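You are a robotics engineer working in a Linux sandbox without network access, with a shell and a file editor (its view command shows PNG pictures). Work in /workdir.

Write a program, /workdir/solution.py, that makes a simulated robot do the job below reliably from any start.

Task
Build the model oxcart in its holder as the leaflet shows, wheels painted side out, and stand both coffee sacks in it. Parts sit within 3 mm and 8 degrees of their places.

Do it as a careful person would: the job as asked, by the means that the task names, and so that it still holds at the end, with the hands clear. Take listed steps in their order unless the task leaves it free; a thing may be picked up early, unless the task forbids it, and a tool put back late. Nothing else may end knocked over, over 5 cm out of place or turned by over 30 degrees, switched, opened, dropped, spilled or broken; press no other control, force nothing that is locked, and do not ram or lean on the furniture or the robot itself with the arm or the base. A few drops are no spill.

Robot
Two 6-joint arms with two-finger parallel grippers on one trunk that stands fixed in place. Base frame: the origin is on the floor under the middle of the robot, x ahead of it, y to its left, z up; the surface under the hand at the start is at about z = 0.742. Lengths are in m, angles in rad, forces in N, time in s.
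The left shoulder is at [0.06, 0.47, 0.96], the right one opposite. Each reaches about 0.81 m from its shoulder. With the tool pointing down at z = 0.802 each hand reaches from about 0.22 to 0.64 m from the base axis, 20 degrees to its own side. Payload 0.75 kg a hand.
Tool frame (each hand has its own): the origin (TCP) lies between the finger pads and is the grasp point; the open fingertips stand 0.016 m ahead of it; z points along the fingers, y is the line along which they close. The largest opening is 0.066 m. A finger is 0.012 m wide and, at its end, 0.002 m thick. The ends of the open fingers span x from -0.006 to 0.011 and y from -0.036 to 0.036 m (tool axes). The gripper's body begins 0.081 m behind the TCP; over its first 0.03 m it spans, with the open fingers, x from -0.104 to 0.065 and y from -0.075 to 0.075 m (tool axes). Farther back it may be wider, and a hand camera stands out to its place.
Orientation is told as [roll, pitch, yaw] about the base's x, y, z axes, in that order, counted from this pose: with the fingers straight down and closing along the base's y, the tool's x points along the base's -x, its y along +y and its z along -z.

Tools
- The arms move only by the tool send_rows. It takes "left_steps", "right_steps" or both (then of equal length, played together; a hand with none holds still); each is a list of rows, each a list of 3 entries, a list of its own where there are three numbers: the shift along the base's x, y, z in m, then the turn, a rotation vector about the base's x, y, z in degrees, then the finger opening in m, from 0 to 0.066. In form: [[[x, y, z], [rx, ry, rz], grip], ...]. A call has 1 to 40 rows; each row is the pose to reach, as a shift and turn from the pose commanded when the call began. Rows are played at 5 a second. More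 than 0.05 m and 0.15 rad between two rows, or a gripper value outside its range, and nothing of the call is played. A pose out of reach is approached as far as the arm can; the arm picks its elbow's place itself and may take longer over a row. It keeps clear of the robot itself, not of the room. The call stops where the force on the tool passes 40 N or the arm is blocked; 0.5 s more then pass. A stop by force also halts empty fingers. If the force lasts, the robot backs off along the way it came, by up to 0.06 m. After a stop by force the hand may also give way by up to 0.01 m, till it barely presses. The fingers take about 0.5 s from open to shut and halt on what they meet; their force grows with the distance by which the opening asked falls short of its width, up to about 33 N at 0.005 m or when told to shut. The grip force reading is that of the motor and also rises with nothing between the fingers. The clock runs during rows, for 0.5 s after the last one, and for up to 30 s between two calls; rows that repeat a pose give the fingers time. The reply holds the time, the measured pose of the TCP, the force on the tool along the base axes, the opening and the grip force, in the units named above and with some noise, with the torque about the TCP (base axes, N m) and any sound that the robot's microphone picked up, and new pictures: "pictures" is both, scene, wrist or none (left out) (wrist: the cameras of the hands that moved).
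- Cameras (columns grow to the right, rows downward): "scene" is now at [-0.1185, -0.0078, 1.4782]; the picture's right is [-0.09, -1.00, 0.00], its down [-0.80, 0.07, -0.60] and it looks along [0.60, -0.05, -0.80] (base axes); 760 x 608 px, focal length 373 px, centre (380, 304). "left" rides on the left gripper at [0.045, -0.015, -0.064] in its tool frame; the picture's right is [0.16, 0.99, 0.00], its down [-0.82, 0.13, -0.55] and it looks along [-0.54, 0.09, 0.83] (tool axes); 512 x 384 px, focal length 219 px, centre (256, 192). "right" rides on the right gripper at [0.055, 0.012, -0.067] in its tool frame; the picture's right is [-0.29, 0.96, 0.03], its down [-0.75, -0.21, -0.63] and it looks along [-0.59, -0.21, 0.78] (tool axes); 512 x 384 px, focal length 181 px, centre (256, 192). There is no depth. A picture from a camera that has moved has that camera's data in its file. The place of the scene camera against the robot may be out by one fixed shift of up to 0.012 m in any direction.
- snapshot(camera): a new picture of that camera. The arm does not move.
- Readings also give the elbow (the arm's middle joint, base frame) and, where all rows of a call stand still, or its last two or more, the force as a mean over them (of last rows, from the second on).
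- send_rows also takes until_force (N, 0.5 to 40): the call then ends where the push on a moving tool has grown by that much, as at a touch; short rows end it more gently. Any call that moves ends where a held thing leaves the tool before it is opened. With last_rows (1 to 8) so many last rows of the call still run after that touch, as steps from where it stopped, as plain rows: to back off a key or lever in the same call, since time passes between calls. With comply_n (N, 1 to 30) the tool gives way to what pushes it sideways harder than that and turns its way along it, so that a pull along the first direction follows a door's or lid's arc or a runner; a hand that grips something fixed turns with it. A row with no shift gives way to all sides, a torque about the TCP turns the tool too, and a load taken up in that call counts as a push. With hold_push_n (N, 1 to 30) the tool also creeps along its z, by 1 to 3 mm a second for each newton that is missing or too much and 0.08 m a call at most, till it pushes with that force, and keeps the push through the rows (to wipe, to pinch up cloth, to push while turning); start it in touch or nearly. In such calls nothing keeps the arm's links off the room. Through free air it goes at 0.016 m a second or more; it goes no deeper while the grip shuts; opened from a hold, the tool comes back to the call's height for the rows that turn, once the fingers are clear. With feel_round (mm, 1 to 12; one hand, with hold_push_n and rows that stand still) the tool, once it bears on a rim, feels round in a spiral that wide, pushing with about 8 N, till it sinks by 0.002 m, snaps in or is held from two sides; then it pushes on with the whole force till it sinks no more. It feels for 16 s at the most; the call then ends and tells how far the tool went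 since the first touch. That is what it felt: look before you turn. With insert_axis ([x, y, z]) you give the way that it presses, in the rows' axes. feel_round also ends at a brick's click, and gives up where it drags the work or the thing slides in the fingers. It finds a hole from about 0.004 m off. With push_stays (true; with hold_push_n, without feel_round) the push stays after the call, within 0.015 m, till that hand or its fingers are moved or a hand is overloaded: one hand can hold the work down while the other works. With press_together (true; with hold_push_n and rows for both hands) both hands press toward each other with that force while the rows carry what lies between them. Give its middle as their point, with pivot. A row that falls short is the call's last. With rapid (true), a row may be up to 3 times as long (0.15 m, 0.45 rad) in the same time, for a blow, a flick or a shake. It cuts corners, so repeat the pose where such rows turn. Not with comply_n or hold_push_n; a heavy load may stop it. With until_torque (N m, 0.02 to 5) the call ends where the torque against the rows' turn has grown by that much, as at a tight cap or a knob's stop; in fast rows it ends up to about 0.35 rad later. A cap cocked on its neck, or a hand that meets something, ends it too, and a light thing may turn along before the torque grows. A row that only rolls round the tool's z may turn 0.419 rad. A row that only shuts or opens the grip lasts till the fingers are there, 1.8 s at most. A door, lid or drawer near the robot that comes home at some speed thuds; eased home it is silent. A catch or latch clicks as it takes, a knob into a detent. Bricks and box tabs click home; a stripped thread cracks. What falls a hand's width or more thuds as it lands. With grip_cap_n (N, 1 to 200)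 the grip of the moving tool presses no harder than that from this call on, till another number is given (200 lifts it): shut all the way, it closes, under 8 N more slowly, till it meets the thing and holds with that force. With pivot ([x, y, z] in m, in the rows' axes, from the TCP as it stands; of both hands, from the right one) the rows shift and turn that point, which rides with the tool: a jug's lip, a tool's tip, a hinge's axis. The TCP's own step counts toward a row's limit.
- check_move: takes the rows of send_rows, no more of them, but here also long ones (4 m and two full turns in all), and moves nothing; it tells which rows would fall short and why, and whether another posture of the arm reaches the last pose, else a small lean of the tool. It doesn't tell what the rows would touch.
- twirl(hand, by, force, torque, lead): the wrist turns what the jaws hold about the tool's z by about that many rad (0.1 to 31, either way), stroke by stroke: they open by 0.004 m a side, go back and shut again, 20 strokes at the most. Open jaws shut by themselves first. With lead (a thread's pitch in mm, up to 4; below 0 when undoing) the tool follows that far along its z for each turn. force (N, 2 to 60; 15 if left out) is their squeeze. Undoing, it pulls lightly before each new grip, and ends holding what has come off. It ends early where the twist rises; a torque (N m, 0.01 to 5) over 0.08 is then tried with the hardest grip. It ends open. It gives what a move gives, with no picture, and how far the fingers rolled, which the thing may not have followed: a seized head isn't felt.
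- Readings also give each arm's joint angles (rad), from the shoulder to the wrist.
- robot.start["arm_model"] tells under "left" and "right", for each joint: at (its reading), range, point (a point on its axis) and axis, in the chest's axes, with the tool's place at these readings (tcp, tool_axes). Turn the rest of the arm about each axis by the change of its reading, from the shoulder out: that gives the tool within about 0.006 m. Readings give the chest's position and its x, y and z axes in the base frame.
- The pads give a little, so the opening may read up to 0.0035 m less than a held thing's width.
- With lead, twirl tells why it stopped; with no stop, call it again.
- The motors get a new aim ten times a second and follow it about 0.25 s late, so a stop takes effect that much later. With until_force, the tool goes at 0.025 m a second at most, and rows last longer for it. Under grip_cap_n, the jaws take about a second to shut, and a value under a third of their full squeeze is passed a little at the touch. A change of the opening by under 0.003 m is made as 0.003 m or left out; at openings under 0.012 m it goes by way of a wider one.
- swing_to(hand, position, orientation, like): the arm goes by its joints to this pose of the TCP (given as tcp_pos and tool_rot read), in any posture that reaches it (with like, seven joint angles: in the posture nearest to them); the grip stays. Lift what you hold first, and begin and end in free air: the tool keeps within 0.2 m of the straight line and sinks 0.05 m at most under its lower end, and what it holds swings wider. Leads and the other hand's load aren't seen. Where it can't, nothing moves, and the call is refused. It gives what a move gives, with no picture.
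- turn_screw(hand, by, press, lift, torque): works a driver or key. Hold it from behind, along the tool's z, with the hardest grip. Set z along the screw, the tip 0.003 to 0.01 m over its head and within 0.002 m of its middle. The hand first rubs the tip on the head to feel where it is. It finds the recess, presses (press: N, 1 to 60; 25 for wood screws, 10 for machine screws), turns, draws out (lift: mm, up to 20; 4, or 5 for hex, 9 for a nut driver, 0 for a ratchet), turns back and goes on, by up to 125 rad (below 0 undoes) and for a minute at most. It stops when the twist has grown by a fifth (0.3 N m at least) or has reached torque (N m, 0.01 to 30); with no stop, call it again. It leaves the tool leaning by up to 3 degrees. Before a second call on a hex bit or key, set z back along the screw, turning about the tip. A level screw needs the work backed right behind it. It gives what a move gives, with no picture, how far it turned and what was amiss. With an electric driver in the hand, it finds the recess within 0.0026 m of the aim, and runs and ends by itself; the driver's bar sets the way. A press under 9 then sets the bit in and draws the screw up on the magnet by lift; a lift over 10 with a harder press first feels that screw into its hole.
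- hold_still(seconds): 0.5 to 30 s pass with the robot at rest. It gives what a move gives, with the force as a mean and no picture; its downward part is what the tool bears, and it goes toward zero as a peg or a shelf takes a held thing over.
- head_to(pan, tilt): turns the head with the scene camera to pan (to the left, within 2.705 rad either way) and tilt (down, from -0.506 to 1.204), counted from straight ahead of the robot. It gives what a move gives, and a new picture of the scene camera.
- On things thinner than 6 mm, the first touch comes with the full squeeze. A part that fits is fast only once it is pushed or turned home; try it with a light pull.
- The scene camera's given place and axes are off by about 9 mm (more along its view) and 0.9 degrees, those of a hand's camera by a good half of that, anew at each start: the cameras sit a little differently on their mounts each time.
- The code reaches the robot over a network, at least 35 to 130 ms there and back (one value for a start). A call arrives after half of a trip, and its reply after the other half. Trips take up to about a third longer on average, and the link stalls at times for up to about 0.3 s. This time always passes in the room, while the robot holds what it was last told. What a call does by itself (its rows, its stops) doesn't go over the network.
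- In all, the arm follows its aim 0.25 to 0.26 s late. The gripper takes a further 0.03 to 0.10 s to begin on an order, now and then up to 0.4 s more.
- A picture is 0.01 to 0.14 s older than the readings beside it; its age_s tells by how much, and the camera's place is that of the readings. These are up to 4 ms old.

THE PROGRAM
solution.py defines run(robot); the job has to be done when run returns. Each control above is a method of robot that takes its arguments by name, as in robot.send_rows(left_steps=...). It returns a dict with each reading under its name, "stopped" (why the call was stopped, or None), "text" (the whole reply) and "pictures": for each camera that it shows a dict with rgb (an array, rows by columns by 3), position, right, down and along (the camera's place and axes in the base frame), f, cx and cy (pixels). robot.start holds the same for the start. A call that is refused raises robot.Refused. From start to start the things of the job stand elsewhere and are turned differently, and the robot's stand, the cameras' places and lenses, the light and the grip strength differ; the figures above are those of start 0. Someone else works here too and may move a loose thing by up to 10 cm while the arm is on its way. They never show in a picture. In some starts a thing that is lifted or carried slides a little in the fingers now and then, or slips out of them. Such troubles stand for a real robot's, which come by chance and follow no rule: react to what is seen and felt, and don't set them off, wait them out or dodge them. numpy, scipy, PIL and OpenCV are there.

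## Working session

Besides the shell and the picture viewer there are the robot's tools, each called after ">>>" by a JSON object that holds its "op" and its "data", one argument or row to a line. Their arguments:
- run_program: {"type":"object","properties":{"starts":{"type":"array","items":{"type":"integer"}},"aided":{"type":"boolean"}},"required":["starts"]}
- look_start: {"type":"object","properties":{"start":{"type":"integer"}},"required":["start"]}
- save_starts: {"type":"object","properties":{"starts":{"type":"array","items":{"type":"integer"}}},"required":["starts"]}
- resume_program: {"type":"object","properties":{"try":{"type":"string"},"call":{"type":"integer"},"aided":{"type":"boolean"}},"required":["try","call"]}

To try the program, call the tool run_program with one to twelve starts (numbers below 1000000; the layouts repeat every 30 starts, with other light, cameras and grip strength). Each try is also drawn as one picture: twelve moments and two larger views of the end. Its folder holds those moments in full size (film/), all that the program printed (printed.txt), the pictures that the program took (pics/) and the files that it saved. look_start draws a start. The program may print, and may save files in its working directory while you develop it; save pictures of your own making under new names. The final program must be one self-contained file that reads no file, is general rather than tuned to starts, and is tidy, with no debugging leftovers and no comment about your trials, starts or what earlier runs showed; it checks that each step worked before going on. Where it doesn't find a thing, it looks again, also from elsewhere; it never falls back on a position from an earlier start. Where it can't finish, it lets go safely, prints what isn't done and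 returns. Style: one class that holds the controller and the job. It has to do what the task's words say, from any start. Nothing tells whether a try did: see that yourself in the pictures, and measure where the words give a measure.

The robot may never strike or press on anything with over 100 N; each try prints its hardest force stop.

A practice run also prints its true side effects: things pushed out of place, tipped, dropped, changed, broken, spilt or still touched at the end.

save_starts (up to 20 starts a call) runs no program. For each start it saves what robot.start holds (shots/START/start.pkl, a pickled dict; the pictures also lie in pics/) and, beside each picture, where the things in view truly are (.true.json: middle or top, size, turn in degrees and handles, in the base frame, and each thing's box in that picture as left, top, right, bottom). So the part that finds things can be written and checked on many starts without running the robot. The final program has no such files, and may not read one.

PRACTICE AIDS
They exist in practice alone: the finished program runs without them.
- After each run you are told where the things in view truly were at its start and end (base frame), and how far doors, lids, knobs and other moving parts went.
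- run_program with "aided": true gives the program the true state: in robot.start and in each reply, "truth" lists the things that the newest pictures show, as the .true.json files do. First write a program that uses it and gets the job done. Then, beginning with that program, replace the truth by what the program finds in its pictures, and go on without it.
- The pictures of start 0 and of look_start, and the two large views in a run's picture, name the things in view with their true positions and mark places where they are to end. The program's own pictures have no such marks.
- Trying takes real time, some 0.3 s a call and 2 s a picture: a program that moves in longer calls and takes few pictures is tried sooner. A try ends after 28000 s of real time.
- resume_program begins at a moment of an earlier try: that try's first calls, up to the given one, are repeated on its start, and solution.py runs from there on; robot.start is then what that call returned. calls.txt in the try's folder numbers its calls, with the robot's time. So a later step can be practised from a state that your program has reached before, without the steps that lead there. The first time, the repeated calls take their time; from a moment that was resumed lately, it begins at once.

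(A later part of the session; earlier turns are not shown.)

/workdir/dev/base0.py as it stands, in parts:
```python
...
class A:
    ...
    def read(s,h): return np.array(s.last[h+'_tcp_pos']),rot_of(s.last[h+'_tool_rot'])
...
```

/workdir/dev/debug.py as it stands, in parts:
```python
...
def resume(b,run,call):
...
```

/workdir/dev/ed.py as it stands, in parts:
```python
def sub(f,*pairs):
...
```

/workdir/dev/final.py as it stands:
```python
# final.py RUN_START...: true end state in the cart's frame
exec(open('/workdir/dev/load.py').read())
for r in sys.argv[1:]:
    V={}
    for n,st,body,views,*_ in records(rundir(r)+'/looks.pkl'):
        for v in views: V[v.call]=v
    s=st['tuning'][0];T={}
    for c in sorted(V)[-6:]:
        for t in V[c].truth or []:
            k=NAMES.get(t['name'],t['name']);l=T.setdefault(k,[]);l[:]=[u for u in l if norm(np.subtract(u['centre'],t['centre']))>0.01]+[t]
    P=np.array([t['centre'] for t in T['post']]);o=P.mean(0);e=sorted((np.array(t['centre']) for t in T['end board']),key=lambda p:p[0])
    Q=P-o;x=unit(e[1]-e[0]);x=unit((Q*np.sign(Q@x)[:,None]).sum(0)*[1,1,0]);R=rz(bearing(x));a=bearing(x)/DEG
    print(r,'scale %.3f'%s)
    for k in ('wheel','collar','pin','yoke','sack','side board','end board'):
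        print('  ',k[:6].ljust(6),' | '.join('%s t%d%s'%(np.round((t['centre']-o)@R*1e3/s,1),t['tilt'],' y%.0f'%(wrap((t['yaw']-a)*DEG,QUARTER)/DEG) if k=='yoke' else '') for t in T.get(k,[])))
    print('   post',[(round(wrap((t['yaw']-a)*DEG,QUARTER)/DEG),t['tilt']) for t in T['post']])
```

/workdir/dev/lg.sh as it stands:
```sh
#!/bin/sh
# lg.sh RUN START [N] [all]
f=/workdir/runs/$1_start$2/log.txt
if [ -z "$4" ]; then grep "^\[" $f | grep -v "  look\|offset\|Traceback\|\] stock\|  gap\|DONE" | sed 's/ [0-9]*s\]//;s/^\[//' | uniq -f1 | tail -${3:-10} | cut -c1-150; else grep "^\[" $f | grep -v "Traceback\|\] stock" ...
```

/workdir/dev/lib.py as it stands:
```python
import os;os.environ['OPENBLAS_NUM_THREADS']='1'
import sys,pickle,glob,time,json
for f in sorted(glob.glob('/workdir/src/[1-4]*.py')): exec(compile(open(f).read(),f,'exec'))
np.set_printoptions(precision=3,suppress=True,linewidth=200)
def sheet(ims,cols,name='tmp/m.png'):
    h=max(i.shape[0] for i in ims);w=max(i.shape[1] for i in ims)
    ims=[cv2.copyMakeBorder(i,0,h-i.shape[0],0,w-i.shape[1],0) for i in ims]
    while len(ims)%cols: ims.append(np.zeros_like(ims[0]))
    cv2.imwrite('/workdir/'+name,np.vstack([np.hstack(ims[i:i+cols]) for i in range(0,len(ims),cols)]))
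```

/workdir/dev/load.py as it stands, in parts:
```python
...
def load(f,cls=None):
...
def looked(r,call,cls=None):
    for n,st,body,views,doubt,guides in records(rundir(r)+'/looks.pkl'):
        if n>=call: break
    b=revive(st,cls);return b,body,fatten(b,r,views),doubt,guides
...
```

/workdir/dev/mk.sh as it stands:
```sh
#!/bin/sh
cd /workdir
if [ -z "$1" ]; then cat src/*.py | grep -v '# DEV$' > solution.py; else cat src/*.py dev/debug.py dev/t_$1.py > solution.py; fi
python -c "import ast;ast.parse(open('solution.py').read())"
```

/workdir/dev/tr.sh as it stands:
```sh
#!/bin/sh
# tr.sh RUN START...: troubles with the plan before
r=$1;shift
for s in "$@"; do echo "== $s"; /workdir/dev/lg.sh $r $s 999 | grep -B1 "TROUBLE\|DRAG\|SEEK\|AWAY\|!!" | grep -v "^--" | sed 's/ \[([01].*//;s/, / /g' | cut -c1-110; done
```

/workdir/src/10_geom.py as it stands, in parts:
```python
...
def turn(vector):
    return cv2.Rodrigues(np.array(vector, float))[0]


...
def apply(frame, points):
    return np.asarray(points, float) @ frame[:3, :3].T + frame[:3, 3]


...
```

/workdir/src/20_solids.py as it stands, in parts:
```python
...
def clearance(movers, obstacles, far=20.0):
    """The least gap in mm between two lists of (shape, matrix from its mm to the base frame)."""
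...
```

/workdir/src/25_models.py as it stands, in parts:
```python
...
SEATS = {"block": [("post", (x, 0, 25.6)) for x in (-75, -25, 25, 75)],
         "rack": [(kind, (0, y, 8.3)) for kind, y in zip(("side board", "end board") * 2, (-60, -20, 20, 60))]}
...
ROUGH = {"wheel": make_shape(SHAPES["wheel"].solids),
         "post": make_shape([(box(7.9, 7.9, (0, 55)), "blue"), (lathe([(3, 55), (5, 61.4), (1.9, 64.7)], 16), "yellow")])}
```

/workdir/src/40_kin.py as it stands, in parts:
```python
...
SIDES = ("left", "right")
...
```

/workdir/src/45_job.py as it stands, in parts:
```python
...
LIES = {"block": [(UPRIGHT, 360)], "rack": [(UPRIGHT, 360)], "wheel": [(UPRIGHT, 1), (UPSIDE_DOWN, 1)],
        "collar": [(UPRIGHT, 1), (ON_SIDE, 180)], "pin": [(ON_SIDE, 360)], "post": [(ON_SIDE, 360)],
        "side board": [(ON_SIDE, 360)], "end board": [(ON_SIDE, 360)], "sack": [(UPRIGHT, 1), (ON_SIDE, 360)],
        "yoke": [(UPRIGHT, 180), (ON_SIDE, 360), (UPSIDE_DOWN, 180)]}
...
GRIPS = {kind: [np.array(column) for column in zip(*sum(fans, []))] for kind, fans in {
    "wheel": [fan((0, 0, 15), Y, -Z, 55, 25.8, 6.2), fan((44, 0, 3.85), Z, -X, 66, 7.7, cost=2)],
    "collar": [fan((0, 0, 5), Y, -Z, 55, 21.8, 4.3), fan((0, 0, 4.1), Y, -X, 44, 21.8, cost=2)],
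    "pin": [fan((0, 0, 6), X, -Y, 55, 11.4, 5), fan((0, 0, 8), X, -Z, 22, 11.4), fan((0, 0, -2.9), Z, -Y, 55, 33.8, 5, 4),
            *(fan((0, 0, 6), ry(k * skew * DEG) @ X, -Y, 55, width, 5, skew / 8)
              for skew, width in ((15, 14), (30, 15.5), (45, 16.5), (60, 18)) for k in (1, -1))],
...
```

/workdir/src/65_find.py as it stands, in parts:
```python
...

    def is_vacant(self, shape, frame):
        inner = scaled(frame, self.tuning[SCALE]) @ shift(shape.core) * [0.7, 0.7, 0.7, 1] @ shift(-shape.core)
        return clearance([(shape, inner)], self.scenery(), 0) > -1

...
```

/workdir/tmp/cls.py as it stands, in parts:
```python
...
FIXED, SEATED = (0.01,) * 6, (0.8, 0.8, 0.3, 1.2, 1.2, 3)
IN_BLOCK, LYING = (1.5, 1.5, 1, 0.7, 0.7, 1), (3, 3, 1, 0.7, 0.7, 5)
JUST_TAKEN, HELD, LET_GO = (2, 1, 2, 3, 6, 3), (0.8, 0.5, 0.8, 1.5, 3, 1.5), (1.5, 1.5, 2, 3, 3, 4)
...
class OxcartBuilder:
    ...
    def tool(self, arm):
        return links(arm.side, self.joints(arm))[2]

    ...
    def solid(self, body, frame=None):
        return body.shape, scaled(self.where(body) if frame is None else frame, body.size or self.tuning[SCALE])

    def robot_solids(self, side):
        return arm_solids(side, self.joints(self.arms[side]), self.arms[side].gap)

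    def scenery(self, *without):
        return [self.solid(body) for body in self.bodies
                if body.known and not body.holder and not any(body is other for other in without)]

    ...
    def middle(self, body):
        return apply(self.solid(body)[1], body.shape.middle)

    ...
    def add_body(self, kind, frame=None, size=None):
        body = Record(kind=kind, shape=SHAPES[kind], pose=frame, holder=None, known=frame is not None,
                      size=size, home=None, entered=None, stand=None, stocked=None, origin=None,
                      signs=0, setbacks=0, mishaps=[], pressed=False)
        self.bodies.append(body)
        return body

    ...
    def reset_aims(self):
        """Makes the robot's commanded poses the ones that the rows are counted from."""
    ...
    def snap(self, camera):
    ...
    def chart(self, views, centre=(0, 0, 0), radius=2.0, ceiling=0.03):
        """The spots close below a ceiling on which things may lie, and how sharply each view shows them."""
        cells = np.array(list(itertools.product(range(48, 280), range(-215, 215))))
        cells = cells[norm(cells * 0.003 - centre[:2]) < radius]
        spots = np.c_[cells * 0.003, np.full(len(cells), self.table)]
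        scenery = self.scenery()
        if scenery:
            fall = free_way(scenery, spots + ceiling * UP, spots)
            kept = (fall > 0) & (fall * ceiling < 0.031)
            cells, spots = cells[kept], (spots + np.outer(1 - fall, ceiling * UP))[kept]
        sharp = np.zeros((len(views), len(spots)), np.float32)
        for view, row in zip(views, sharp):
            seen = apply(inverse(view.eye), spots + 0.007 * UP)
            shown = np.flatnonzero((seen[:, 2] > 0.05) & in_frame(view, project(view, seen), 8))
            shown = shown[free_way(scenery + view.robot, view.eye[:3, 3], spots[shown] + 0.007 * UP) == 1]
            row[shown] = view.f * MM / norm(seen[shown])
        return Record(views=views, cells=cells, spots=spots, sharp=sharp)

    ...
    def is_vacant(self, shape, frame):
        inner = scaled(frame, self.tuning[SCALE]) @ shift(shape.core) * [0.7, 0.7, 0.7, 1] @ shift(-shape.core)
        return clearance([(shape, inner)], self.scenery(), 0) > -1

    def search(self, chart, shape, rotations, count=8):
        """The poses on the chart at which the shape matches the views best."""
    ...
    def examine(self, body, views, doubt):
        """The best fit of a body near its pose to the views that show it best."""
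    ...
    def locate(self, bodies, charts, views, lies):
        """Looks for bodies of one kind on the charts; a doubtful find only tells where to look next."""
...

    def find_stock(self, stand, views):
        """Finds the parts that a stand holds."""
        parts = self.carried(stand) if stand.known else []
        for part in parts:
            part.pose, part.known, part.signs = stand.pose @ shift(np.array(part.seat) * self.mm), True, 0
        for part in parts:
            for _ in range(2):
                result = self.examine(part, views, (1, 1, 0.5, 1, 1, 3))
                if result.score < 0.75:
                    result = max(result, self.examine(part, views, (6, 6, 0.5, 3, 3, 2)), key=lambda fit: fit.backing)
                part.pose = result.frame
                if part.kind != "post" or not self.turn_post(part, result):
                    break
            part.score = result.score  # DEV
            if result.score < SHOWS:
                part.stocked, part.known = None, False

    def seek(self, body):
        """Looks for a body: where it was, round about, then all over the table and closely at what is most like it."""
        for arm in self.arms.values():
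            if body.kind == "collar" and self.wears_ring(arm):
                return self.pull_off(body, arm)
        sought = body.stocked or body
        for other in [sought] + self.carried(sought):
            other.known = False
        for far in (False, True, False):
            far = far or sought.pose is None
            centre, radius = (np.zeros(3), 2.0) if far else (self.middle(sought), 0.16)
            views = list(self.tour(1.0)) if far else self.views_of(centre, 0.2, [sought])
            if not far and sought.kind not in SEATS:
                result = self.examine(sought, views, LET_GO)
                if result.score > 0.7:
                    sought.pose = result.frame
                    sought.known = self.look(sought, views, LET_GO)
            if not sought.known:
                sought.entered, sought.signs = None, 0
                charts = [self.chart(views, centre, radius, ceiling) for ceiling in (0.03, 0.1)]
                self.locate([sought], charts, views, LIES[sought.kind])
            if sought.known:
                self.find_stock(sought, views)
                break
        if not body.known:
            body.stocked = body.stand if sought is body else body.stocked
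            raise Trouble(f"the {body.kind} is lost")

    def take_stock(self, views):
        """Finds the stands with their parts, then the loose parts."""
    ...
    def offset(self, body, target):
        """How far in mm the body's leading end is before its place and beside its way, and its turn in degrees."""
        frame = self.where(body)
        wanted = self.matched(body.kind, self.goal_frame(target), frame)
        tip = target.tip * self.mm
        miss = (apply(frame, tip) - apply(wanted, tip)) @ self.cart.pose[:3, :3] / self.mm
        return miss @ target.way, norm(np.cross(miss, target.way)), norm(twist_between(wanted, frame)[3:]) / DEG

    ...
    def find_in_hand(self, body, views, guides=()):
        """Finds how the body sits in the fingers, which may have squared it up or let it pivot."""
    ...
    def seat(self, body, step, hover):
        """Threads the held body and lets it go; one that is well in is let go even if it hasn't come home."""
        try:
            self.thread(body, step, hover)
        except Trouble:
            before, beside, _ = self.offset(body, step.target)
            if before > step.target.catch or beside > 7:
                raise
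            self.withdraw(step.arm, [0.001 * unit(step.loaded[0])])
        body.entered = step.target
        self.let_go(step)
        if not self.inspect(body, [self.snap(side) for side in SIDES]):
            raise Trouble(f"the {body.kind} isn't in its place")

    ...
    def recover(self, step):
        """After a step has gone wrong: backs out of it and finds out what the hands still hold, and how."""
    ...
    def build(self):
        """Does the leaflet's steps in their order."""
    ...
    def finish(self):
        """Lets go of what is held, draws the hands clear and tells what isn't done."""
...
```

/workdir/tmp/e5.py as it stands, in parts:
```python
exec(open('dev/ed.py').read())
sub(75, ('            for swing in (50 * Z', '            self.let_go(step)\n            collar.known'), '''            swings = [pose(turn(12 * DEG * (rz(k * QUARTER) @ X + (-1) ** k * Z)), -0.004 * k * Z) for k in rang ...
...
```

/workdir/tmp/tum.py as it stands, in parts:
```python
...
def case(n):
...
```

View /workdir/tmp/m.png

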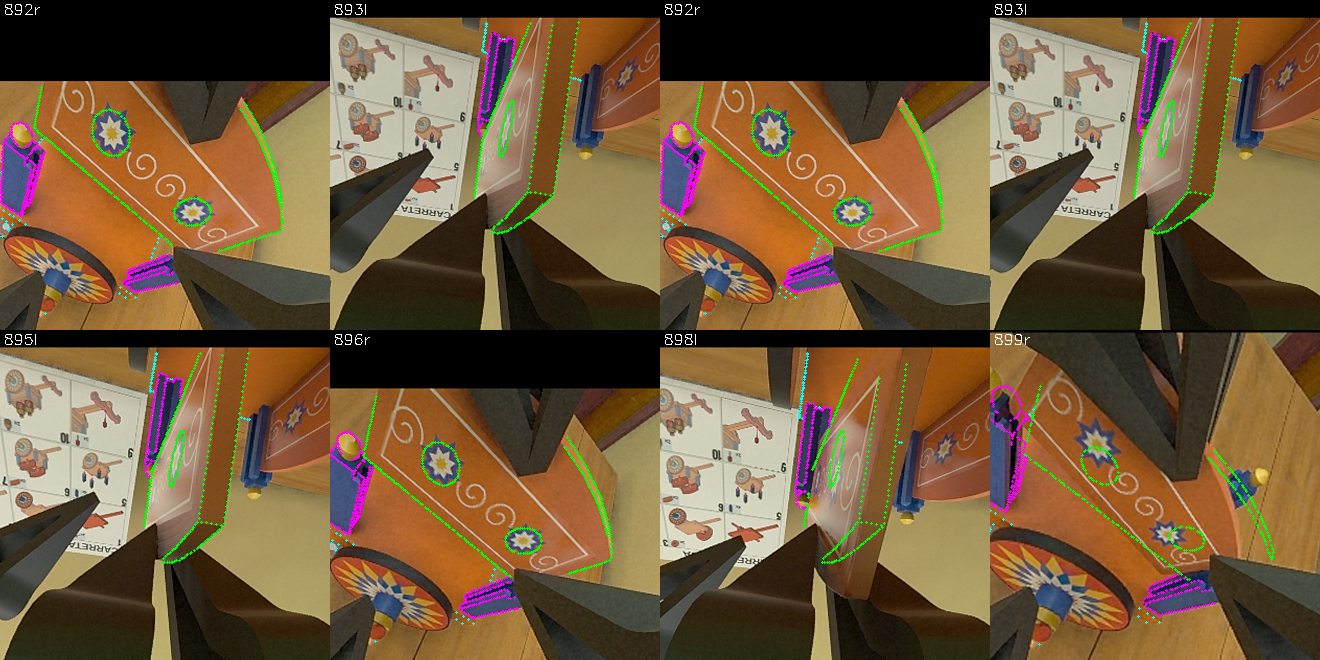

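```bash
cd /workdir && awk '$1>=884&&$1<=900' runs/035_start254/moves.txt | cut -c1-260; cat src/40_kin.py; sed -n 897p runs/035_start254/calls.txt | cut -c1-900
```

```text
886 r - go [-109.1, -368.8, 195.4] err [0.6, 0.5, 1.5] q [-0.1, -0.9, -3.5, 3.0, -0.4, -3.7] lag [-2.4, -17.8, 0.6, -4.4, 0.1, 2.3] 001010
887 l sid go [129.5, 72.7, 90.5] err [0.1, 0.8, -0.9] q [3.0, -9.9, 18.3, -7.6, -9.9, -6.4] lag [-5.4, 1.6, -35.9, 11.1, 7.3, 4.5] 010100
889 r - go [191.8, 421.7, -190.4] err [0.1, -0.3, 2.3] q [-1.1, -3.9, 0.1, -1.3, 2.4, 0.1] lag [3.6, -4.4, -14.5, 2.7, -5.8, 1.4] 110101
891 r - go [12.5, 4.2, 10.1] err [0.9, -1.2, 1.5] q [-1.7, -2.9, -1.5, -5.1, 0.7, 0.1] lag [-0.7, -6.3, -13.0, 3.6, -1.3, 1.4] 010011
894 l sid 0.012 True go [2.0, 0.5, -8.6] err [0.2, -0.2, 0.2] q [1.0, -4.4, 7.5, -2.0, -7.0, -0.6] lag [0.8, -0.5, -31.5, 2.1, 8.7, 1.0] 110010
897 l sid 0.003 False go [-0.6, 0.2, -13.0] err [2.9, 2.7, -10.2] q [5.3, 13.2, 6.5, 5.5, -5.2, -1.5] lag [-8.9, -16.5, -14.7, 0.9, 7.1, 2.1] 011100
900 l sid 0.008 False go [0.0, 0.0, 1.0] err [-1.0, -1.1, 1.2] q [-1.0, -2.7, -0.6, -6.0, -1.1, 4.6] lag [-7.9, -13.5, -25.9, 6.8, 5.3, -0.8] 010011

# ---------------------------------------------------------------- the arms

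SIDES = ("left", "right")
OTHER = {"left": "right", "right": "left"}
SHOULDERS = {"left": np.array([0.06, 0.47, 0.96]), "right": np.array([0.06, -0.47, 0.96])}
READING_SIGNS = {"left": np.array([-1, 1, 1, -1, 1, -1]), "right": np.ones(6)}
UPPER_ARM, FOREARM, HAND = np.array([0.05955, 0, 0.3]), 0.3, 0.19974
LOWEST, HIGHEST = np.array([-2.0, -1.3, 0.3, -2.7, 0.2, -3.0]), np.array([2.0, 1.2, 2.9, 2.7, 2.15, 3.0])
WIDE, FINGER_TIPS, FINGER_ENDS = 0.066, np.array([0.0035, 0, 0.012]), np.array([0.0035, 0, 0.0168])


def links(side, joints):
    """The frames of the upper arm, the forearm and the tool."""
    upper = pose(rz(joints[0]) @ ry(joints[1]), SHOULDERS[side])
    fore = upper @ pose(ry(joints[2]), UPPER_ARM)
    wrist = rz(joints[3]) @ ry(joints[4]) @ rz(joints[5])
    return upper, fore, fore @ pose(wrist, FOREARM * UP + HAND * wrist[:, 2])


def joints_for(side, tools, strict=True):
    """Joint angles for any array of tool poses; out of reach they are not numbers if strict, else at their ends."""
    wrist = tools[..., :3, 3] - HAND * tools[..., :3, 2] - SHOULDERS[side]
    upper, crook = norm(UPPER_ARM), np.arctan2(UPPER_ARM[0], UPPER_ARM[2])
    bend = np.arccos(np.clip(((wrist * wrist).sum(axis=-1) - upper ** 2 - FOREARM ** 2) / (2 * upper * FOREARM), -1, 1))
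    waist = np.arctan2(wrist[..., 1], wrist[..., 0])
    lift = (np.arctan2(norm(wrist[..., :2]), wrist[..., 2])
            - np.arctan2(FOREARM * np.sin(bend), upper + FOREARM * np.cos(bend)))
    cw, sw, cp, sp = (f(a)[..., None] for a in (waist, lift + bend) for f in (np.cos, np.sin))
    outward, y = cw * tools[..., 0, :3] + sw * tools[..., 1, :3], cw * tools[..., 1, :3] - sw * tools[..., 0, :3]
    x, z = cp * outward - sp * tools[..., 2, :3], sp * outward + cp * tools[..., 2, :3]
    joints = np.stack([waist, lift - crook, bend + crook, np.arctan2(y[..., 2], x[..., 2]),
                       np.arccos(np.clip(z[..., 2], -1, 1)), np.arctan2(z[..., 1], -z[..., 0])], axis=-1)
    if not strict:
        joints[..., 1] -= np.maximum(LOWEST[2] - joints[..., 2], 0) / 2
        return np.clip(joints, LOWEST - [0, 0, 0, 0, 0.1, 0], HIGHEST)
    return np.where(((joints > LOWEST) & (joints < HIGHEST)).all(axis=-1, keepdims=True), joints, np.nan)


def strain(joints):
    """A cost that grows toward the ends of the joints' ranges, infinite out of reach."""
    room = np.minimum(joints - LOWEST, HIGHEST - joints) / [0.3, 0.15, 0.7, 0.6, 0.35, 0.3]
    return np.nan_to_num((6 * np.maximum(1 - room, 0) ** 3 + 40 * np.maximum(0.25 - room, 0)).sum(axis=-1), nan=np.inf)


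def lead(joints):
    """By how much the aims must lead the joints against weight and friction: turning back, turning on."""
    reach = UPPER_ARM @ [np.cos(joints[1]), 0, np.sin(joints[1])] + FOREARM * np.sin(joints[1] + joints[2])
    sag = np.array([0, 2 + 38 * reach, 8.5, 0, 2, 0])
    friction = np.array([2.5, 5 + sag[1] / 3, 6, 1.5, 1.5, 1.5])
    return np.array([-sag - friction, -sag + friction]) * 1e-3


def scaled(frame, scale=1.0):
    return frame * [scale * MM, scale * MM, scale * MM, 1]


def fingers_at(tool, gap):
    return [(SHAPES["finger"], scaled(tool @ shift([0, k * gap / 2, 0])) * [1, k, 1, 1]) for k in (1, -1)]


def arm_solids(side, joints, gap):
    upper, fore, tool = links(side, joints)
    return fingers_at(tool, gap) + [(SHAPES["palm"], scaled(tool)), (SHAPES["forearm"], scaled(fore)),
                                    (SHAPES["upper arm"], scaled(upper))]

897 1780.6 s send_rows
```

```bash
cd /workdir && head -22 src/10_geom.py && cat dev/ed.py && python - <<'EOF'
exec(open('dev/ed.py').read())
sub(65,'itertools.product(range(48, 280), range(-215, 215))','itertools.product(range(60, 280), range(-215, 215))',
'''    def find_stock(self, stand, views):''','''    def rummage(self, body, charts, views):
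        """Looks on the charts for a body that has come to rest askew, by trying it in many turns."""
        rotations, needed = Rotation.from_quat(self.rng.normal(size=(300, 4))).as_matrix(), 0.65
        for chart in charts:
            for frame in self.search(chart, ROUGH.get(body.kind, body.shape), rotations, 6):
                for _ in range(4):
                    result = self.examine(Record(**{**vars(body), "pose": frame}), views, ASKEW)
                    frame = result.frame
                merit = result.score - 1.5 / np.sqrt(result.count + 1)
                self.merits = getattr(self, 'merits', []) + [merit]  # DEV
                if merit > needed and self.is_vacant(body.shape, frame):
                    body.pose, needed = frame, merit
        body.known = needed > 0.65

    def find_stock(self, stand, views):''',
'''        sought = body.stocked or body
        for other''','''        sought = body.stocked or body
        last_seen = sought.pose
        for other''',
'''                self.locate([sought], charts, views, LIES[sought.kind])
            if sought.known:
                self.find_stock(sought, views)
                break
''','''                self.locate([sought], charts, views, LIES[sought.kind])
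                if not sought.known and sought.kind not in SEATS:
                    self.rummage(sought, charts, views)
            if sought.known:
                self.find_stock(sought, views)
                break
        else:
            sought.pose = sought.pose if last_seen is None else last_seen
''')
sub(50,'IN_BLOCK, LYING = (1.5, 1.5, 1, 0.7, 0.7, 1), (3, 3, 1, 0.7, 0.7, 5)','IN_BLOCK, LYING, ASKEW = (1.5, 1.5, 1, 0.7, 0.7, 1), (3, 3, 1, 0.7, 0.7, 5), (5, 5, 5, 10, 10, 10)')
sub(75,'''            before, beside, _ = self.offset(body, step.target)
            if before > step.target.catch or beside > 7:
                raise
''','''            self.find_in_hand(body, [self.snap(side) for side in SIDES])
            before, beside, turned = self.offset(body, step.target)
            if before > step.target.catch or beside > 7 or turned > 12:
                raise
''')
EOF
grep -n "Rotation" src/*.py | head
```

```text
"""Builds the model oxcart with two soft arms, guided by model-based vision."""
import contextlib
import itertools
from types import SimpleNamespace as Record

import cv2
import numpy as np
from scipy.spatial import ConvexHull

MM = 0.001
DEG = np.pi / 180
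UP = np.array([0.0, 0.0, 1.0])


# ---------------------------------------------------------------- poses

def dot(a, b):
    return np.einsum("...i,...i->...", a, b)


def norm(vector):
    return np.sqrt(dot(vector, vector))
def sub(f,*pairs):
    import glob
    f=glob.glob('/workdir/src/%s_*.py'%f)[0] if isinstance(f,int) else f
    s=open(f).read()
    for a,b in zip(pairs[::2],pairs[1::2]):
        if isinstance(a,tuple):
            i=s.index(a[0]);j=s.index(a[1],i+1) if a[1] else len(s);s=s[:i]+b+s[j:]
        else:
            assert a in s,(f,a)
            s=s.replace(a,b)
    open(f,'w').write(s)
src/65_find.py:119:        rotations, needed = Rotation.from_quat(self.rng.normal(size=(300, 4))).as_matrix(), 0.65
```

```bash
cd /workdir && python - <<'EOF'
exec(open('dev/ed.py').read())
sub(65,'Rotation.from_quat(self.rng.normal(size=(300, 4))).as_matrix(), 0.65','[turn(vector) for vector in self.rng.normal(0, 1.4, (300, 3))], 0.65')
EOF
cat > tmp/tum2.py <<'EOF'
__name__='x';exec(open('tmp/tum.py').read())
for n in map(int,sys.argv[1:]):
    b,body,views,true=case(n);c=b.middle(body);p0=body.pose
    ch=[b.chart(views,c,0.16,k) for k in (0.03,0.1)]
    for rep in range(4):
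        t=time.time();b.merits=[];body.pose=p0;body.known=False;b.rummage(body,ch,views)
        print(n,body.known,(b.middle(body)*1e3-true).round(),np.array(b.merits),round(time.time()-t),flush=True)
    for kind in ('wheel','collar','pin','post','side board','end board','yoke','sack'):
        x=b.add_body(kind);t=time.time();b.merits=[];b.rummage(x,ch,views);print('  ',kind,x.known,np.sort(b.merits)[::-1][:4],round(time.time()-t),x.known and (b.middle(x)*1e3).round(),flush=True);b.bodies.remove(x) if 0 else b.bodies.pop()
EOF
export OPENBLAS_NUM_THREADS=1; (python tmp/tum2.py 261 > tmp/a.txt 2>&1 &  python tmp/tum2.py 254 > tmp/b.txt 2>&1; wait); cat tmp/a.txt tmp/b.txt
```

```text
261 False [ 20.  35. 117.] [0.28 0.2  0.25 0.2  0.29 0.89 0.45 0.23 0.19 0.19 0.2  0.18] 60
261 False [ 20.  35. 117.] [0.25 0.28 0.29 0.32 0.37 0.3  0.33 0.15 0.19 0.17 0.27] 48
261 False [ 20.  35. 117.] [0.29 0.26 0.29 0.31 0.36 0.89 0.45 0.29 0.18 0.18 0.17 0.17] 55
261 False [ 20.  35. 117.] [0.26 0.33 0.25 0.21 0.2  0.28 0.15 0.28 0.19 0.19 0.2  0.2 ] 58
   wheel False [0.89 0.29 0.27 0.26] 71 False
   collar False [0.8  0.45 0.38 0.36] 50 False
   pin False [0.53 0.45 0.43 0.42] 28 False
   post False [0.51 0.5  0.45 0.45] 33 False
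   side board False [0.84 0.4  0.36 0.32] 33 False
   end board False [0.81 0.74 0.49 0.49] 31 False
   yoke False [0.49 0.28 0.26 0.23] 16 False
   sack False [0.5  0.39 0.34 0.33] 34 False
254 True [-4.  3.  4.] [0.16 0.25 0.27 0.44 0.21 0.31 0.84 0.33 0.25 0.2  0.33 0.28] 33
254 True [-4.  2.  4.] [0.32 0.37 0.13 0.28 0.16 0.33 0.84 0.72 0.31 0.28 0.27 0.38] 33
254 True [-4.  2.  4.] [0.65 0.39 0.53 0.29 0.55 0.24 0.16 0.84 0.21 0.3  0.26 0.74] 27
254 True [-4.  2.  4.] [0.28 0.25 0.66 0.35 0.3  0.43 0.84 0.26 0.32 0.31 0.39 0.25] 28
   wheel False [0.36 0.34 0.33 0.25] 52 False
   collar False [0.69 0.6  0.43 0.32] 31 False
   pin False [0.46 0.45 0.43 0.31] 31 False
   post False [0.73 0.64 0.55 0.38] 34 False
   side board False [0.57 0.49 0.38 0.37] 34 False
   end board True [0.74 0.73 0.46 0.44] 29 [521. 141. 795.]
   yoke False [0.42 0.25 0.21 0.2 ] 30 False
   sack True [0.65 0.36 0.29 0.28] 32 [533. 123. 769.]
```

```bash
cd /workdir && python - <<'EOF'
exec(open('dev/ed.py').read())
sub(65,'''    def is_vacant(self, shape, frame):''','''    def is_vacant(self, shape, frame, *without):''',
'''        return clearance([(shape, inner)], self.scenery(), 0) > -1''','''        return clearance([(shape, inner)], self.scenery(*without), 0) > -1''',
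('    def rummage(','    def find_stock'),'''    def rummage(self, body, charts, views):
        """Looks on the charts for a body that has come to rest askew, and may have pushed loose parts away."""
        rotations, needed = [turn(vector) for vector in self.rng.normal(0, 1.4, (300, 3))], 0.76
        loose = [other for other in self.bodies
                 if other.kind in GRIPS and other.kind != body.kind and not (other.entered or other.stocked)]
        for frame in [frame for chart in charts
                      for frame in self.search(chart, ROUGH.get(body.kind, body.shape), rotations)]:
            for _ in range(4):
                result = self.examine(Record(**{**vars(body), "pose": frame}), views, ASKEW)
                frame = result.frame
            merit = result.score - 1.5 / np.sqrt(result.count + 1)
            self.merits = getattr(self, 'merits', []) + [merit]  # DEV
            if merit > needed and self.is_vacant(body.shape, frame, *loose):
                body.pose, needed = frame, merit
        body.known = needed > 0.76
        for other in loose:
            if body.known and other.known and clearance([self.solid(body)], [self.solid(other)], 0) < -3:
                other.known = False

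''')
EOF
sed -n '/def rummage/,/def take_stock/p' src/65_find.py; cat src/70_plan.py | sed -n 1,420p | grep -n "def \|known"
```

```text
    def rummage(self, body, charts, views):
        """Looks on the charts for a body that has come to rest askew, and may have pushed loose parts away."""
        rotations, needed = [turn(vector) for vector in self.rng.normal(0, 1.4, (300, 3))], 0.76
        loose = [other for other in self.bodies
                 if other.kind in GRIPS and other.kind != body.kind and not (other.entered or other.stocked)]
        for frame in [frame for chart in charts
                      for frame in self.search(chart, ROUGH.get(body.kind, body.shape), rotations)]:
            for _ in range(4):
                result = self.examine(Record(**{**vars(body), "pose": frame}), views, ASKEW)
                frame = result.frame
            merit = result.score - 1.5 / np.sqrt(result.count + 1)
            self.merits = getattr(self, 'merits', []) + [merit]  # DEV
            if merit > needed and self.is_vacant(body.shape, frame, *loose):
                body.pose, needed = frame, merit
        body.known = needed > 0.76
        for other in loose:
            if body.known and other.known and clearance([self.solid(body)], [self.solid(other)], 0) < -3:
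                other.known = False

    def find_stock(self, stand, views):
        """Finds the parts that a stand holds."""
        parts = self.carried(stand) if stand.known else []
        for part in parts:
            part.pose, part.known, part.signs = stand.pose @ shift(np.array(part.seat) * self.mm), True, 0
        for part in parts:
            for _ in range(2):
                result = self.examine(part, views, (1, 1, 0.5, 1, 1, 3))
                if result.score < 0.75:
                    result = max(result, self.examine(part, views, (6, 6, 0.5, 3, 3, 2)), key=lambda fit: fit.backing)
                part.pose = result.frame
                if part.kind != "post" or not self.turn_post(part, result):
                    break
            part.score = result.score  # DEV
            if result.score < SHOWS:
                part.stocked, part.known = None, False

    def seek(self, body):
        """Looks for a body: where it was, round about, then all over the table and closely at what is most like it."""
        for arm in self.arms.values():
            if body.kind == "collar" and self.wears_ring(arm):
                return self.pull_off(body, arm)
        sought = body.stocked or body
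        last_seen = sought.pose
        for other in [sought] + self.carried(sought):
            other.known = False
        for far in (False, True, False):
            far = far or sought.pose is None
            centre, radius = (np.zeros(3), 2.0) if far else (self.middle(sought), 0.16)
            views = list(self.tour(1.0)) if far else self.views_of(centre, 0.2, [sought])
            if not far and sought.kind not in SEATS:
                result = self.examine(sought, views, LET_GO)
                if result.score > 0.7:
                    sought.pose = result.frame
                    sought.known = self.look(sought, views, LET_GO)
            if not sought.known:
                sought.entered, sought.signs = None, 0
                charts = [self.chart(views, centre, radius, ceiling) for ceiling in (0.03, 0.1)]
                self.locate([sought], charts, views, LIES[sought.kind])
                if not sought.known and sought.kind not in SEATS:
                    self.rummage(sought, charts, views)
            if sought.known:
                self.find_stock(sought, views)
                break
        else:
            sought.pose = sought.pose if last_seen is None else last_seen
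        if not body.known:
            body.stocked = body.stand if sought is body else body.stocked
            raise Trouble(f"the {body.kind} is lost")

    def take_stock(self, views):
4:    def goal_frame(self, target, height=0.0):
7:    def ghosts(self):
13:    def part_at(self, target):
17:    def symmetries(kind):
20:    def grips(self, body):
29:    def options(self, body, grips, frames, costs=0.0, shifts=np.zeros((1, 3)), shift_costs=0.0, care=1.0):
50:    def free_spots(self, body):
63:    def rest_options(self, body, grips):
71:    def hand_room(self, side, tool, gap, obstacles):
79:    def way_out(self, side, tool, gap, obstacles, ways, slop, load=None, hindrances=()):
96:    def station(self, body, grips, options, index, obstacles, target=None, taking=False):
130:    def meeting(self, body, grips, giver, given, variant, taken):
165:    def choices(self, body, target):
181:    def taking_cost(options):
186:    def prospects(choices):
199:    def plan(self, body, target, aside=False):
207:        def choose(options, costs, *details):
254:    def rough_room(self, tools, gap, obstacles, far=15.0):
266:    def touches(self, tools, stroke, obstacles):
277:    def plan_drag(self, body, strokes):
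303:    def strokes_into_the_open(self, body):
310:        def openness(point):
320:    def plan_sweep(self, body, strokes):
324:                 if other.kind in ("pin", "collar") and other.known and not other.entered]
325:        if yoke.entered or not yoke.known or body.kind not in ("pin", "collar"):
344:    def plan_freeing(self, body):
352:    def hindrance(self, body, target):
355:        loose = [other for other in self.bodies if other.kind in LIES and other.known
361:                member.known = False
369:                    member.known = True
372:    def strokes_aside(self, stand):
384:    def easiest_take(self, body, frame, ghosts=(), target=None):
396:    def choose_part(self, target):
406:                if body.known:
414:    def will_be_shut_in(self, body):
```

```bash
cd /workdir && sed -n '155,157p' runs/035_start261/calls.txt | cut -c1-100; sed -n '885p' runs/035_start254/calls.txt | cut -c1-80; cat > dev/t_res.py <<'EOF'
def test(b):
    global LIMIT,UNTIL
    LIMIT,UNTIL=14,7000
    if ROBOT.start['clock']<1000:
        resume(b,'035_start261',155);b.reset_aims();b.trouble='slip';b.recover(None)
    else:
        resume(b,'035_start254',885)
    b.build();b.finish()
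EOF
dev/mk.sh res
```

```text
155 329.8 s snapshot
156 335.0 s send_rows
157 335.8 s swing_to
885 1755.1 s snapshot
```

>>> {"op": "resume_program", "data": {
  "try": "035_start261",
  "call": 156,
  "aided": true
}}

```text
start 261: the program ran to its end; ended at 2228 s after 967 calls; force stops 1, the hardest at 43 N; side effects: none; picture: runs/036_start261/film.png
truly, at the start (base frame, m): painted wheel middle [0.381, 0.138, 0.752], turned -78.0 degrees; axle collar middle [0.308, 0.001, 0.744], turned -121.0 degrees; painted wheel middle [0.304, -0.322, 0.752], turned -26.0 degrees; axle collar middle [0.355, -0.146, 0.744], turned -41.0 degrees; grooved post middle [0.585, 0.29, 0.791], turned -66.0 degrees; grooved post middle [0.6, 0.244, 0.791], turned 20.0 degrees; grooved post middle [0.616, 0.199, 0.791], turned 103.0 degrees; grooved post middle [0.631, 0.153, 0.791], turned 109.0 degrees; linchpin middle [0.391, -0.026, 0.754], turned -97.0 degrees; linchpin middle [0.434, 0.328, 0.746], turned -133.0 degrees; linchpin middle [0.312, 0.278, 0.746], turned -65.0 degrees; side board middle [0.51, -0.233, 0.775], turned 10.0 degrees; side board middle [0.523, -0.309, 0.775], turned 10.0 degrees; end board middle [0.516, -0.271, 0.775], turned -170.0 degrees; end board middle [0.529, -0.347, 0.775], turned -170.0 degrees; ox yoke middle [0.468, 0.398, 0.751], turned -178.0 degrees
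truly, at the end (base frame, m): painted wheel middle [0.513, 0.007, 0.796], turned 179.0 degrees; axle collar middle [0.514, 0.023, 0.796], turned 178.0 degrees; painted wheel middle [0.509, -0.121, 0.796], turned 176.0 degrees; axle collar middle [0.509, -0.137, 0.796], turned 178.0 degrees; grooved post middle [0.568, -0.096, 0.847], turned 89.0 degrees; grooved post middle [0.455, -0.019, 0.847], turned -92.0 degrees; grooved post middle [0.57, -0.023, 0.847], turned 178.0 degrees; grooved post middle [0.453, -0.092, 0.847], turned -5.0 degrees; linchpin middle [0.514, 0.033, 0.8], turned -30.0 degrees; linchpin middle [0.508, -0.148, 0.8], turned -122.0 degrees; linchpin middle [0.336, -0.053, 0.814], turned -2.0 degrees; side board middle [0.513, -0.021, 0.849], turned -2.0 degrees; side board middle [0.511, -0.094, 0.849], turned 179.0 degrees; end board middle [0.569, -0.059, 0.849], turned -91.0 degrees; end board middle [0.454, -0.055, 0.849], turned 88.0 degrees; ox yoke middle [0.336, -0.052, 0.812], turned -93.0 degrees
Setback: stopped in row 8 (right hand): the held thing left the tool; the commanded pose is now the measured one.
wh* co Setback: stopped in row 8 (right hand): the force on the tool passed its limit at 43 N (the readings are from after the stop); the commanded pose is now the measured one.
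co* pi Setback: the pin isn't where it was.
pi* po po po po si si en en yo pi sa sa The oxcart is built.
calls 1122 clock 2228 real 2055 wait 1759 cpu 301
```

```bash
cd /workdir && dev/tr.sh 036 261; python dev/final.py 036_261; n=$(grep -m1 "force on the tool" runs/036_start261/log.txt | sed 's/^\[//;s/ .*//'); dev/lg.sh 036 261 $((n-22)) $((n+6)) | cut -c1-170; awk -v n=$n '$1>=n-12&&$1<=n+4' runs/036_start261/moves.txt | cut -c1-150
```

```text
== 261
157 TROUBLE slip
174 SEEK wheel True ([384.1 -229.0 763.3] [-0.3 0.3 0.9])
174 PLAN 1 wheel  pR24>fR-48 [384.1 -229.0 763.3]
188 !! send_rows stopped in row 8 (right hand): the held thing left the tool; the commanded pose is now the me
190 TROUBLE stopped in row 8 (right hand): the held thing left the tool; the commanded pose is now the measure
208 SEEK wheel True ([382.5 -244.1 763.0] [-0.4 0.1 0.9])
284 PLAN 3 collar  pR44>fR-53 [355.9 -146.4 738.5]
297 !! send_rows stopped in row 8 (right hand): the force on the tool passed its limit at 43 N (the readings a
299 TROUBLE stopped in row 8 (right hand): the force on the tool passed its limit at 43 N (the readings are fr
396 PLAN 5 pin  pR33>fR-57d4 [356.5 129.4 744.8]
401 TROUBLE the pin isn't where it was
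418 SEEK pin True ([314.9 203.7 744.7] [-0.6 -0.8 0.0])
982 PLAN 16 sack  fR22 [296.3 -458.0 773.7]
1025 SEEK sack True ([416.8 -260.4 760.6] [1.0 -0.2 0.1])
036_261 scale 0.958
   wheel  [ -0.8  67.3 -53.2] t90 | [ -0.3 -66.3 -53.2] t90
   collar [ -0.3  84.  -53.2] t90 | [  0.3 -83.  -53.2] t90
   pin    [ -0.7  94.5 -49. ] t4 | [ -0.4 -94.5 -49. ] t5 | [-183.2   -1.7  -34.4] t0
   yoke   [-183.2   -0.6  -36.5] t0 y-1
   sack   [-25.5  -1.4   9.4] t0
   side b [ 0.2 38.1  2.1] t0 | [  0.8 -38.1   2.1] t0
   end bo [60.   0.5  2.1] t0 | [-60.    0.5   2.1] t0
   post [(1, 0), (0, 0), (0, 0), (-3, 0)]
275 offset [14.4 2.8 0.1]
276 offset [6.4 1.1 0.1]
277 offset [-0.5 1.2 0.1]
277 offset [-0.5 1.2 0.1]
279 look coll 0.81/0.40 lC65:0.9 lC173:0.7 rC31:0.7 rC264:0.9 d [0.2 -0.1 -0.4 -0.9 -3.1 -0.3] w [-0.0 0.7 -0.4]
279 offset [0.2 1.2 3.0]
284 offset [0.4 1.0 3.0]
284 offset [0.4 1.0 3.0]
284 look coll 0.83/0.49 rC41:0.7 rC274:0.9 lC70:0.9 lC252:0.7 d [0.5 0.5 -0.2 0.1 -0.7 0.8] w [0.5 0.5 -0.2]
284 offset [0.7 1.8 1.3]
284 DONE collar
284 PLAN 3 collar  pR44>fR-53 [355.9 -146.4 738.5]
289 look coll 0.68/0.45 rC76:0.7 rC355:0.9 d [0.7 -0.4 0.2 -0.1 -0.0 1.1] w [0.7 -0.4 0.2]
296 look coll 0.72/0.46 rC80:0.7 rC353:0.8 rC88:0.8 rC355:0.9 d [0.1 -0.1 0.8 -0.5 -0.7 2.2] w [0.1 -0.1 0.8]
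297 !! send_rows stopped in row 8 (right hand): the force on the tool passed its limit at 43 N (the readings are from after the stop); the commanded pose is now the measu
299 TROUBLE stopped in row 8 (right hand): the force on the tool passed its limit at 43 N (the readings are from after the stop); the commanded pose is now the measured o
300 PLAN 3 collar  pR44>fR-53 [356.7 -146.9 739.5]
303 look coll 0.90/0.58 rC91:0.9 rC357:0.8 d [-0.2 0.5 -1.4 0.2 -0.0 0.2] w [-0.2 0.5 -1.4]
285 l - go [-177.6, 440.9, 286.2] err [0.2, -0.8, 0.6] q [-2.7, -4.1, 2.2, -0.5, -5.0, -0.2] lag [5.2, -14.6, -4.7, 1.9, 4.6, -1.3] 101110
288 r - go [-80.2, -197.3, -63.2] err [2.7, -0.8, 1.8] q [-4.4, -3.0, -3.2, -1.5, 0.8, -6.0] lag [1.9, -3.8, 0.7, 2.9, -4.3, 4.6] 011100
290 r - 0.008 True go [-3.1, 1.2, -23.2] err [9.8, 2.5, 15.9] q [-5.2, -33.8, -10.3, -3.9, 3.1, 65.6] lag [8.3, 28.0, -3.7, 5.8, -6.9, -65.0] 110100
291 r - 0.008 True go [-9.8, -2.5, -15.9] err [11.2, 3.3, 15.2] q [-3.9, -33.0, -10.5, 0.5, -6.3, 63.2] lag [8.8, 38.1, 10.7, 2.8, 1.4, -76.7] 111100
292 r - 0.008 True go [-11.2, -3.3, -15.2] err [10.4, 2.9, 15.3] q [-4.4, -33.3, -9.5, -1.0, -2.8, 56.2] lag [10.7, 38.4, 13.3, 4.2, 2.7, -69.7] 11111
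293 r - 0.008 True go [-10.4, -2.9, -15.3] err [9.6, 2.5, 15.5] q [-5.2, -33.2, -9.0, -1.7, 1.9, 47.7] lag [13.1, 38.3, 16.2, 4.8, -1.0, -61.2] 111110
294 r - 0.008 True go [-9.6, -2.5, -15.5] err [9.4, 2.4, 15.0] q [-3.9, -34.5, -6.0, -2.0, -3.8, 41.3] lag [13.5, 39.6, 15.5, 5.7, 1.2, -54.8] 111100
300 r - 0.008 False go [0.0, 0.0, 7.5] err [1.8, -0.2, -1.4] q [-0.1, 1.8, -0.9, 0.0, -9.4, -5.3] lag [0.1, -30.3, -0.4, -1.6, 8.8, 7.8] 101011
```

>>> {"op": "resume_program", "data": {
  "try": "035_start254",
  "call": 885,
  "aided": true
}}

```text
start 254: the program ran to its end; ended at 2506 s after 397 calls; force stops 0; side effects: none; picture: runs/037_start254/film.png
truly, at the start (base frame, m): painted wheel middle [0.351, 0.146, 0.756], turned -23.0 degrees; axle collar middle [0.371, -0.068, 0.748], turned -160.0 degrees; painted wheel middle [0.376, -0.211, 0.756], turned -69.0 degrees; axle collar middle [0.332, -0.003, 0.748], turned 64.0 degrees; grooved post middle [0.548, 0.345, 0.8], turned 89.0 degrees; grooved post middle [0.547, 0.291, 0.8], turned 89.0 degrees; grooved post middle [0.546, 0.237, 0.8], turned 89.0 degrees; grooved post middle [0.545, 0.184, 0.8], turned 89.0 degrees; linchpin middle [0.657, 0.305, 0.75], turned 119.0 degrees; linchpin middle [0.365, 0.269, 0.75], turned 130.0 degrees; linchpin middle [0.626, 0.117, 0.75], turned 76.0 degrees; side board middle [0.518, -0.16, 0.782], turned -163.0 degrees; side board middle [0.543, -0.243, 0.782], turned -163.0 degrees; end board middle [0.53, -0.201, 0.782], turned -163.0 degrees; end board middle [0.556, -0.284, 0.782], turned -163.0 degrees; ox yoke middle [0.319, 0.379, 0.755], turned -111.0 degrees
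truly, at the end (base frame, m): painted wheel middle [0.536, 0.082, 0.806], turned -179.0 degrees; axle collar middle [0.538, -0.079, 0.806], turned -179.0 degrees; painted wheel middle [0.538, -0.061, 0.806], turned -179.0 degrees; axle collar middle [0.536, 0.1, 0.806], turned 1.0 degrees; grooved post middle [0.602, -0.029, 0.863], turned 93.0 degrees; grooved post middle [0.601, 0.053, 0.863], turned -179.0 degrees; grooved post middle [0.472, 0.051, 0.863], turned -86.0 degrees; grooved post middle [0.473, -0.031, 0.863], turned -1.0 degrees; linchpin middle [0.538, -0.091, 0.81], turned 132.0 degrees; linchpin middle [0.535, 0.112, 0.81], turned 64.0 degrees; linchpin middle [0.342, 0.008, 0.826], turned 150.0 degrees; side board middle [0.536, 0.052, 0.865], turned -179.0 degrees; side board middle [0.538, -0.031, 0.865], turned 1.0 degrees; end board middle [0.473, 0.01, 0.865], turned -89.0 degrees; end board middle [0.601, 0.012, 0.865], turned 91.0 degrees; ox yoke middle [0.342, 0.008, 0.824], turned -89.0 degrees
si en en Setback: the yoke isn't where it was.
yo* pi sa sa The oxcart is built.
calls 1282 clock 2506 real 763 wait 700 cpu 66
```

```bash
cd /workdir && dev/tr.sh 037 254; cat > tmp/h.py <<'EOF'
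exec(open('dev/load.py').read())
b,body,views,doubt,guides=looked('036_261',296);arm=b.arms['right']
S=b.robot_solids('right');print(b.tool(arm),arm.gap)
for n,s in zip(('f1','f2','palm','fore','upper'),S):
    print(n,[(x.kind,x.known,round(c,1)) for x in b.bodies if x.pose is not None and (c:=clearance([s],[b.solid(x)],30))<30],round((apply(s[1],s[0].corners)[:,2].min()-b.table)*1e3))
cv2.imwrite('tmp/m.png',np.hstack([cv2.resize(v.rgb[...,::-1],None,fx=1.3,fy=1.3) for v in views]))
EOF
OPENBLAS_NUM_THREADS=1 python tmp/h.py; awk '$1>=300&&$1<=312' runs/036_start261/moves.txt | cut -c1-150; dev/lg.sh 036 261 300 316
```

```text
== 254
1057 PLAN 14 yoke  pL11>fL11 [314.0 383.3 742.9]
1062 TROUBLE the yoke isn't where it was
1069 SEEK yoke True ([287.4 455.8 742.3] [0.0 -0.0 1.0])
[[-0.34  0.89 -0.31  0.37]
 [ 0.64  0.46  0.62 -0.16]
 [ 0.69  0.01 -0.72  0.79]
 [ 0.    0.    0.    1.  ]] 0.0348
f1 [('sack', False, 29.3), ('collar', True, 22.0)] 34
f2 [('sack', False, 13.2), ('collar', True, 22.0)] 33
palm [('rack', True, 19.4), ('side board', True, 15.5), ('end board', True, 19.1), ('side board', True, 14.6), ('sack', False, 15.7)] 43
fore [] 154
upper [('base plate', True, -22.3)] 16
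300 r - 0.008 False go [0.0, 0.0, 7.5] err [1.8, -0.2, -1.4] q [-0.1, 1.8, -0.9, 0.0, -9.4, -5.3] lag [0.1, -30.3, -0.4, -1.6, 8.8, 7.8] 101011
302 r - go [-28.7, -33.3, -8.7] err [3.2, 1.5, 0.1] q [1.6, 3.3, -11.1, -3.5, -6.4, -0.4] lag [1.1, -6.8, -3.2, 5.1, 5.9, -0.4] 110110
304 r - 0.008 True go [0.3, 13.6, -17.2] err [0.6, -0.6, 0.5] q [-0.2, -3.2, -0.4, -4.9, -5.9, 2.5] lag [2.4, -1.7, -10.1, 7.7, 7.6, -3.2] 110110
306 r - 0.008 True go [2.1, 12.7, -14.0] err [0.4, -1.8, 1.7] q [-4.1, -6.8, 6.3, 2.1, 0.7, -2.8] lag [6.3, 2.8, -16.6, 2.5, 3.1, 1.2] 110110
307 r - 0.008 True go [-0.4, 1.8, -1.7] err [0.6, -1.5, 1.7] q [-4.4, -6.2, 4.0, -4.4, 0.5, 2.7] lag [8.1, 4.6, -16.5, 3.8, -2.3, -0.8] 110001
308 r - 0.008 True go [-0.6, 1.5, -1.7] err [1.1, -1.2, 1.4] q [-3.9, -4.7, 2.2, -1.8, -0.4, 3.4] lag [9.1, 5.2, -16.1, 6.3, -1.5, -4.4] 110100
309 r - 0.008 True go [-1.1, 1.2, -1.4] err [1.2, -1.1, 1.4] q [-4.2, -4.1, 2.0, -0.6, 0.9, 2.9] lag [10.7, 6.3, -16.7, 5.8, -2.7, -5.1] 110100
310 r - 0.008 True go [-1.2, 1.1, -1.4] err [1.5, -0.8, 1.3] q [-3.7, -3.4, 0.6, -0.5, 0.2, 8.0] lag [11.8, 7.0, -16.0, 5.8, -2.2, -11.2] 110100
300 PLAN 3 collar  pR44>fR-53 [356.7 -146.9 739.5]
303 look coll 0.90/0.58 rC91:0.9 rC357:0.8 d [-0.2 0.5 -1.4 0.2 -0.0 0.2] w [-0.2 0.5 -1.4]
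305 look coll 0.87/0.56 rC91:0.9 rC360:0.8 rC103:0.9 rC350:0.8 d [-0.1 0.3 -0.5 0.1 -0.0 -0.4] w [-0.1 0.3 -0.5]
312 look coll 0.79/0.49 rC91:0.9 rC362:0.8 rC105:0.9 rC353:0.8 rC112:0.6 rC365:0.8 d [0.3 -0.3 1.1 -0.2 -0.2 0.8] w [0.3 -0.3 1.1]
316 gap 19.7 of 20.89
```

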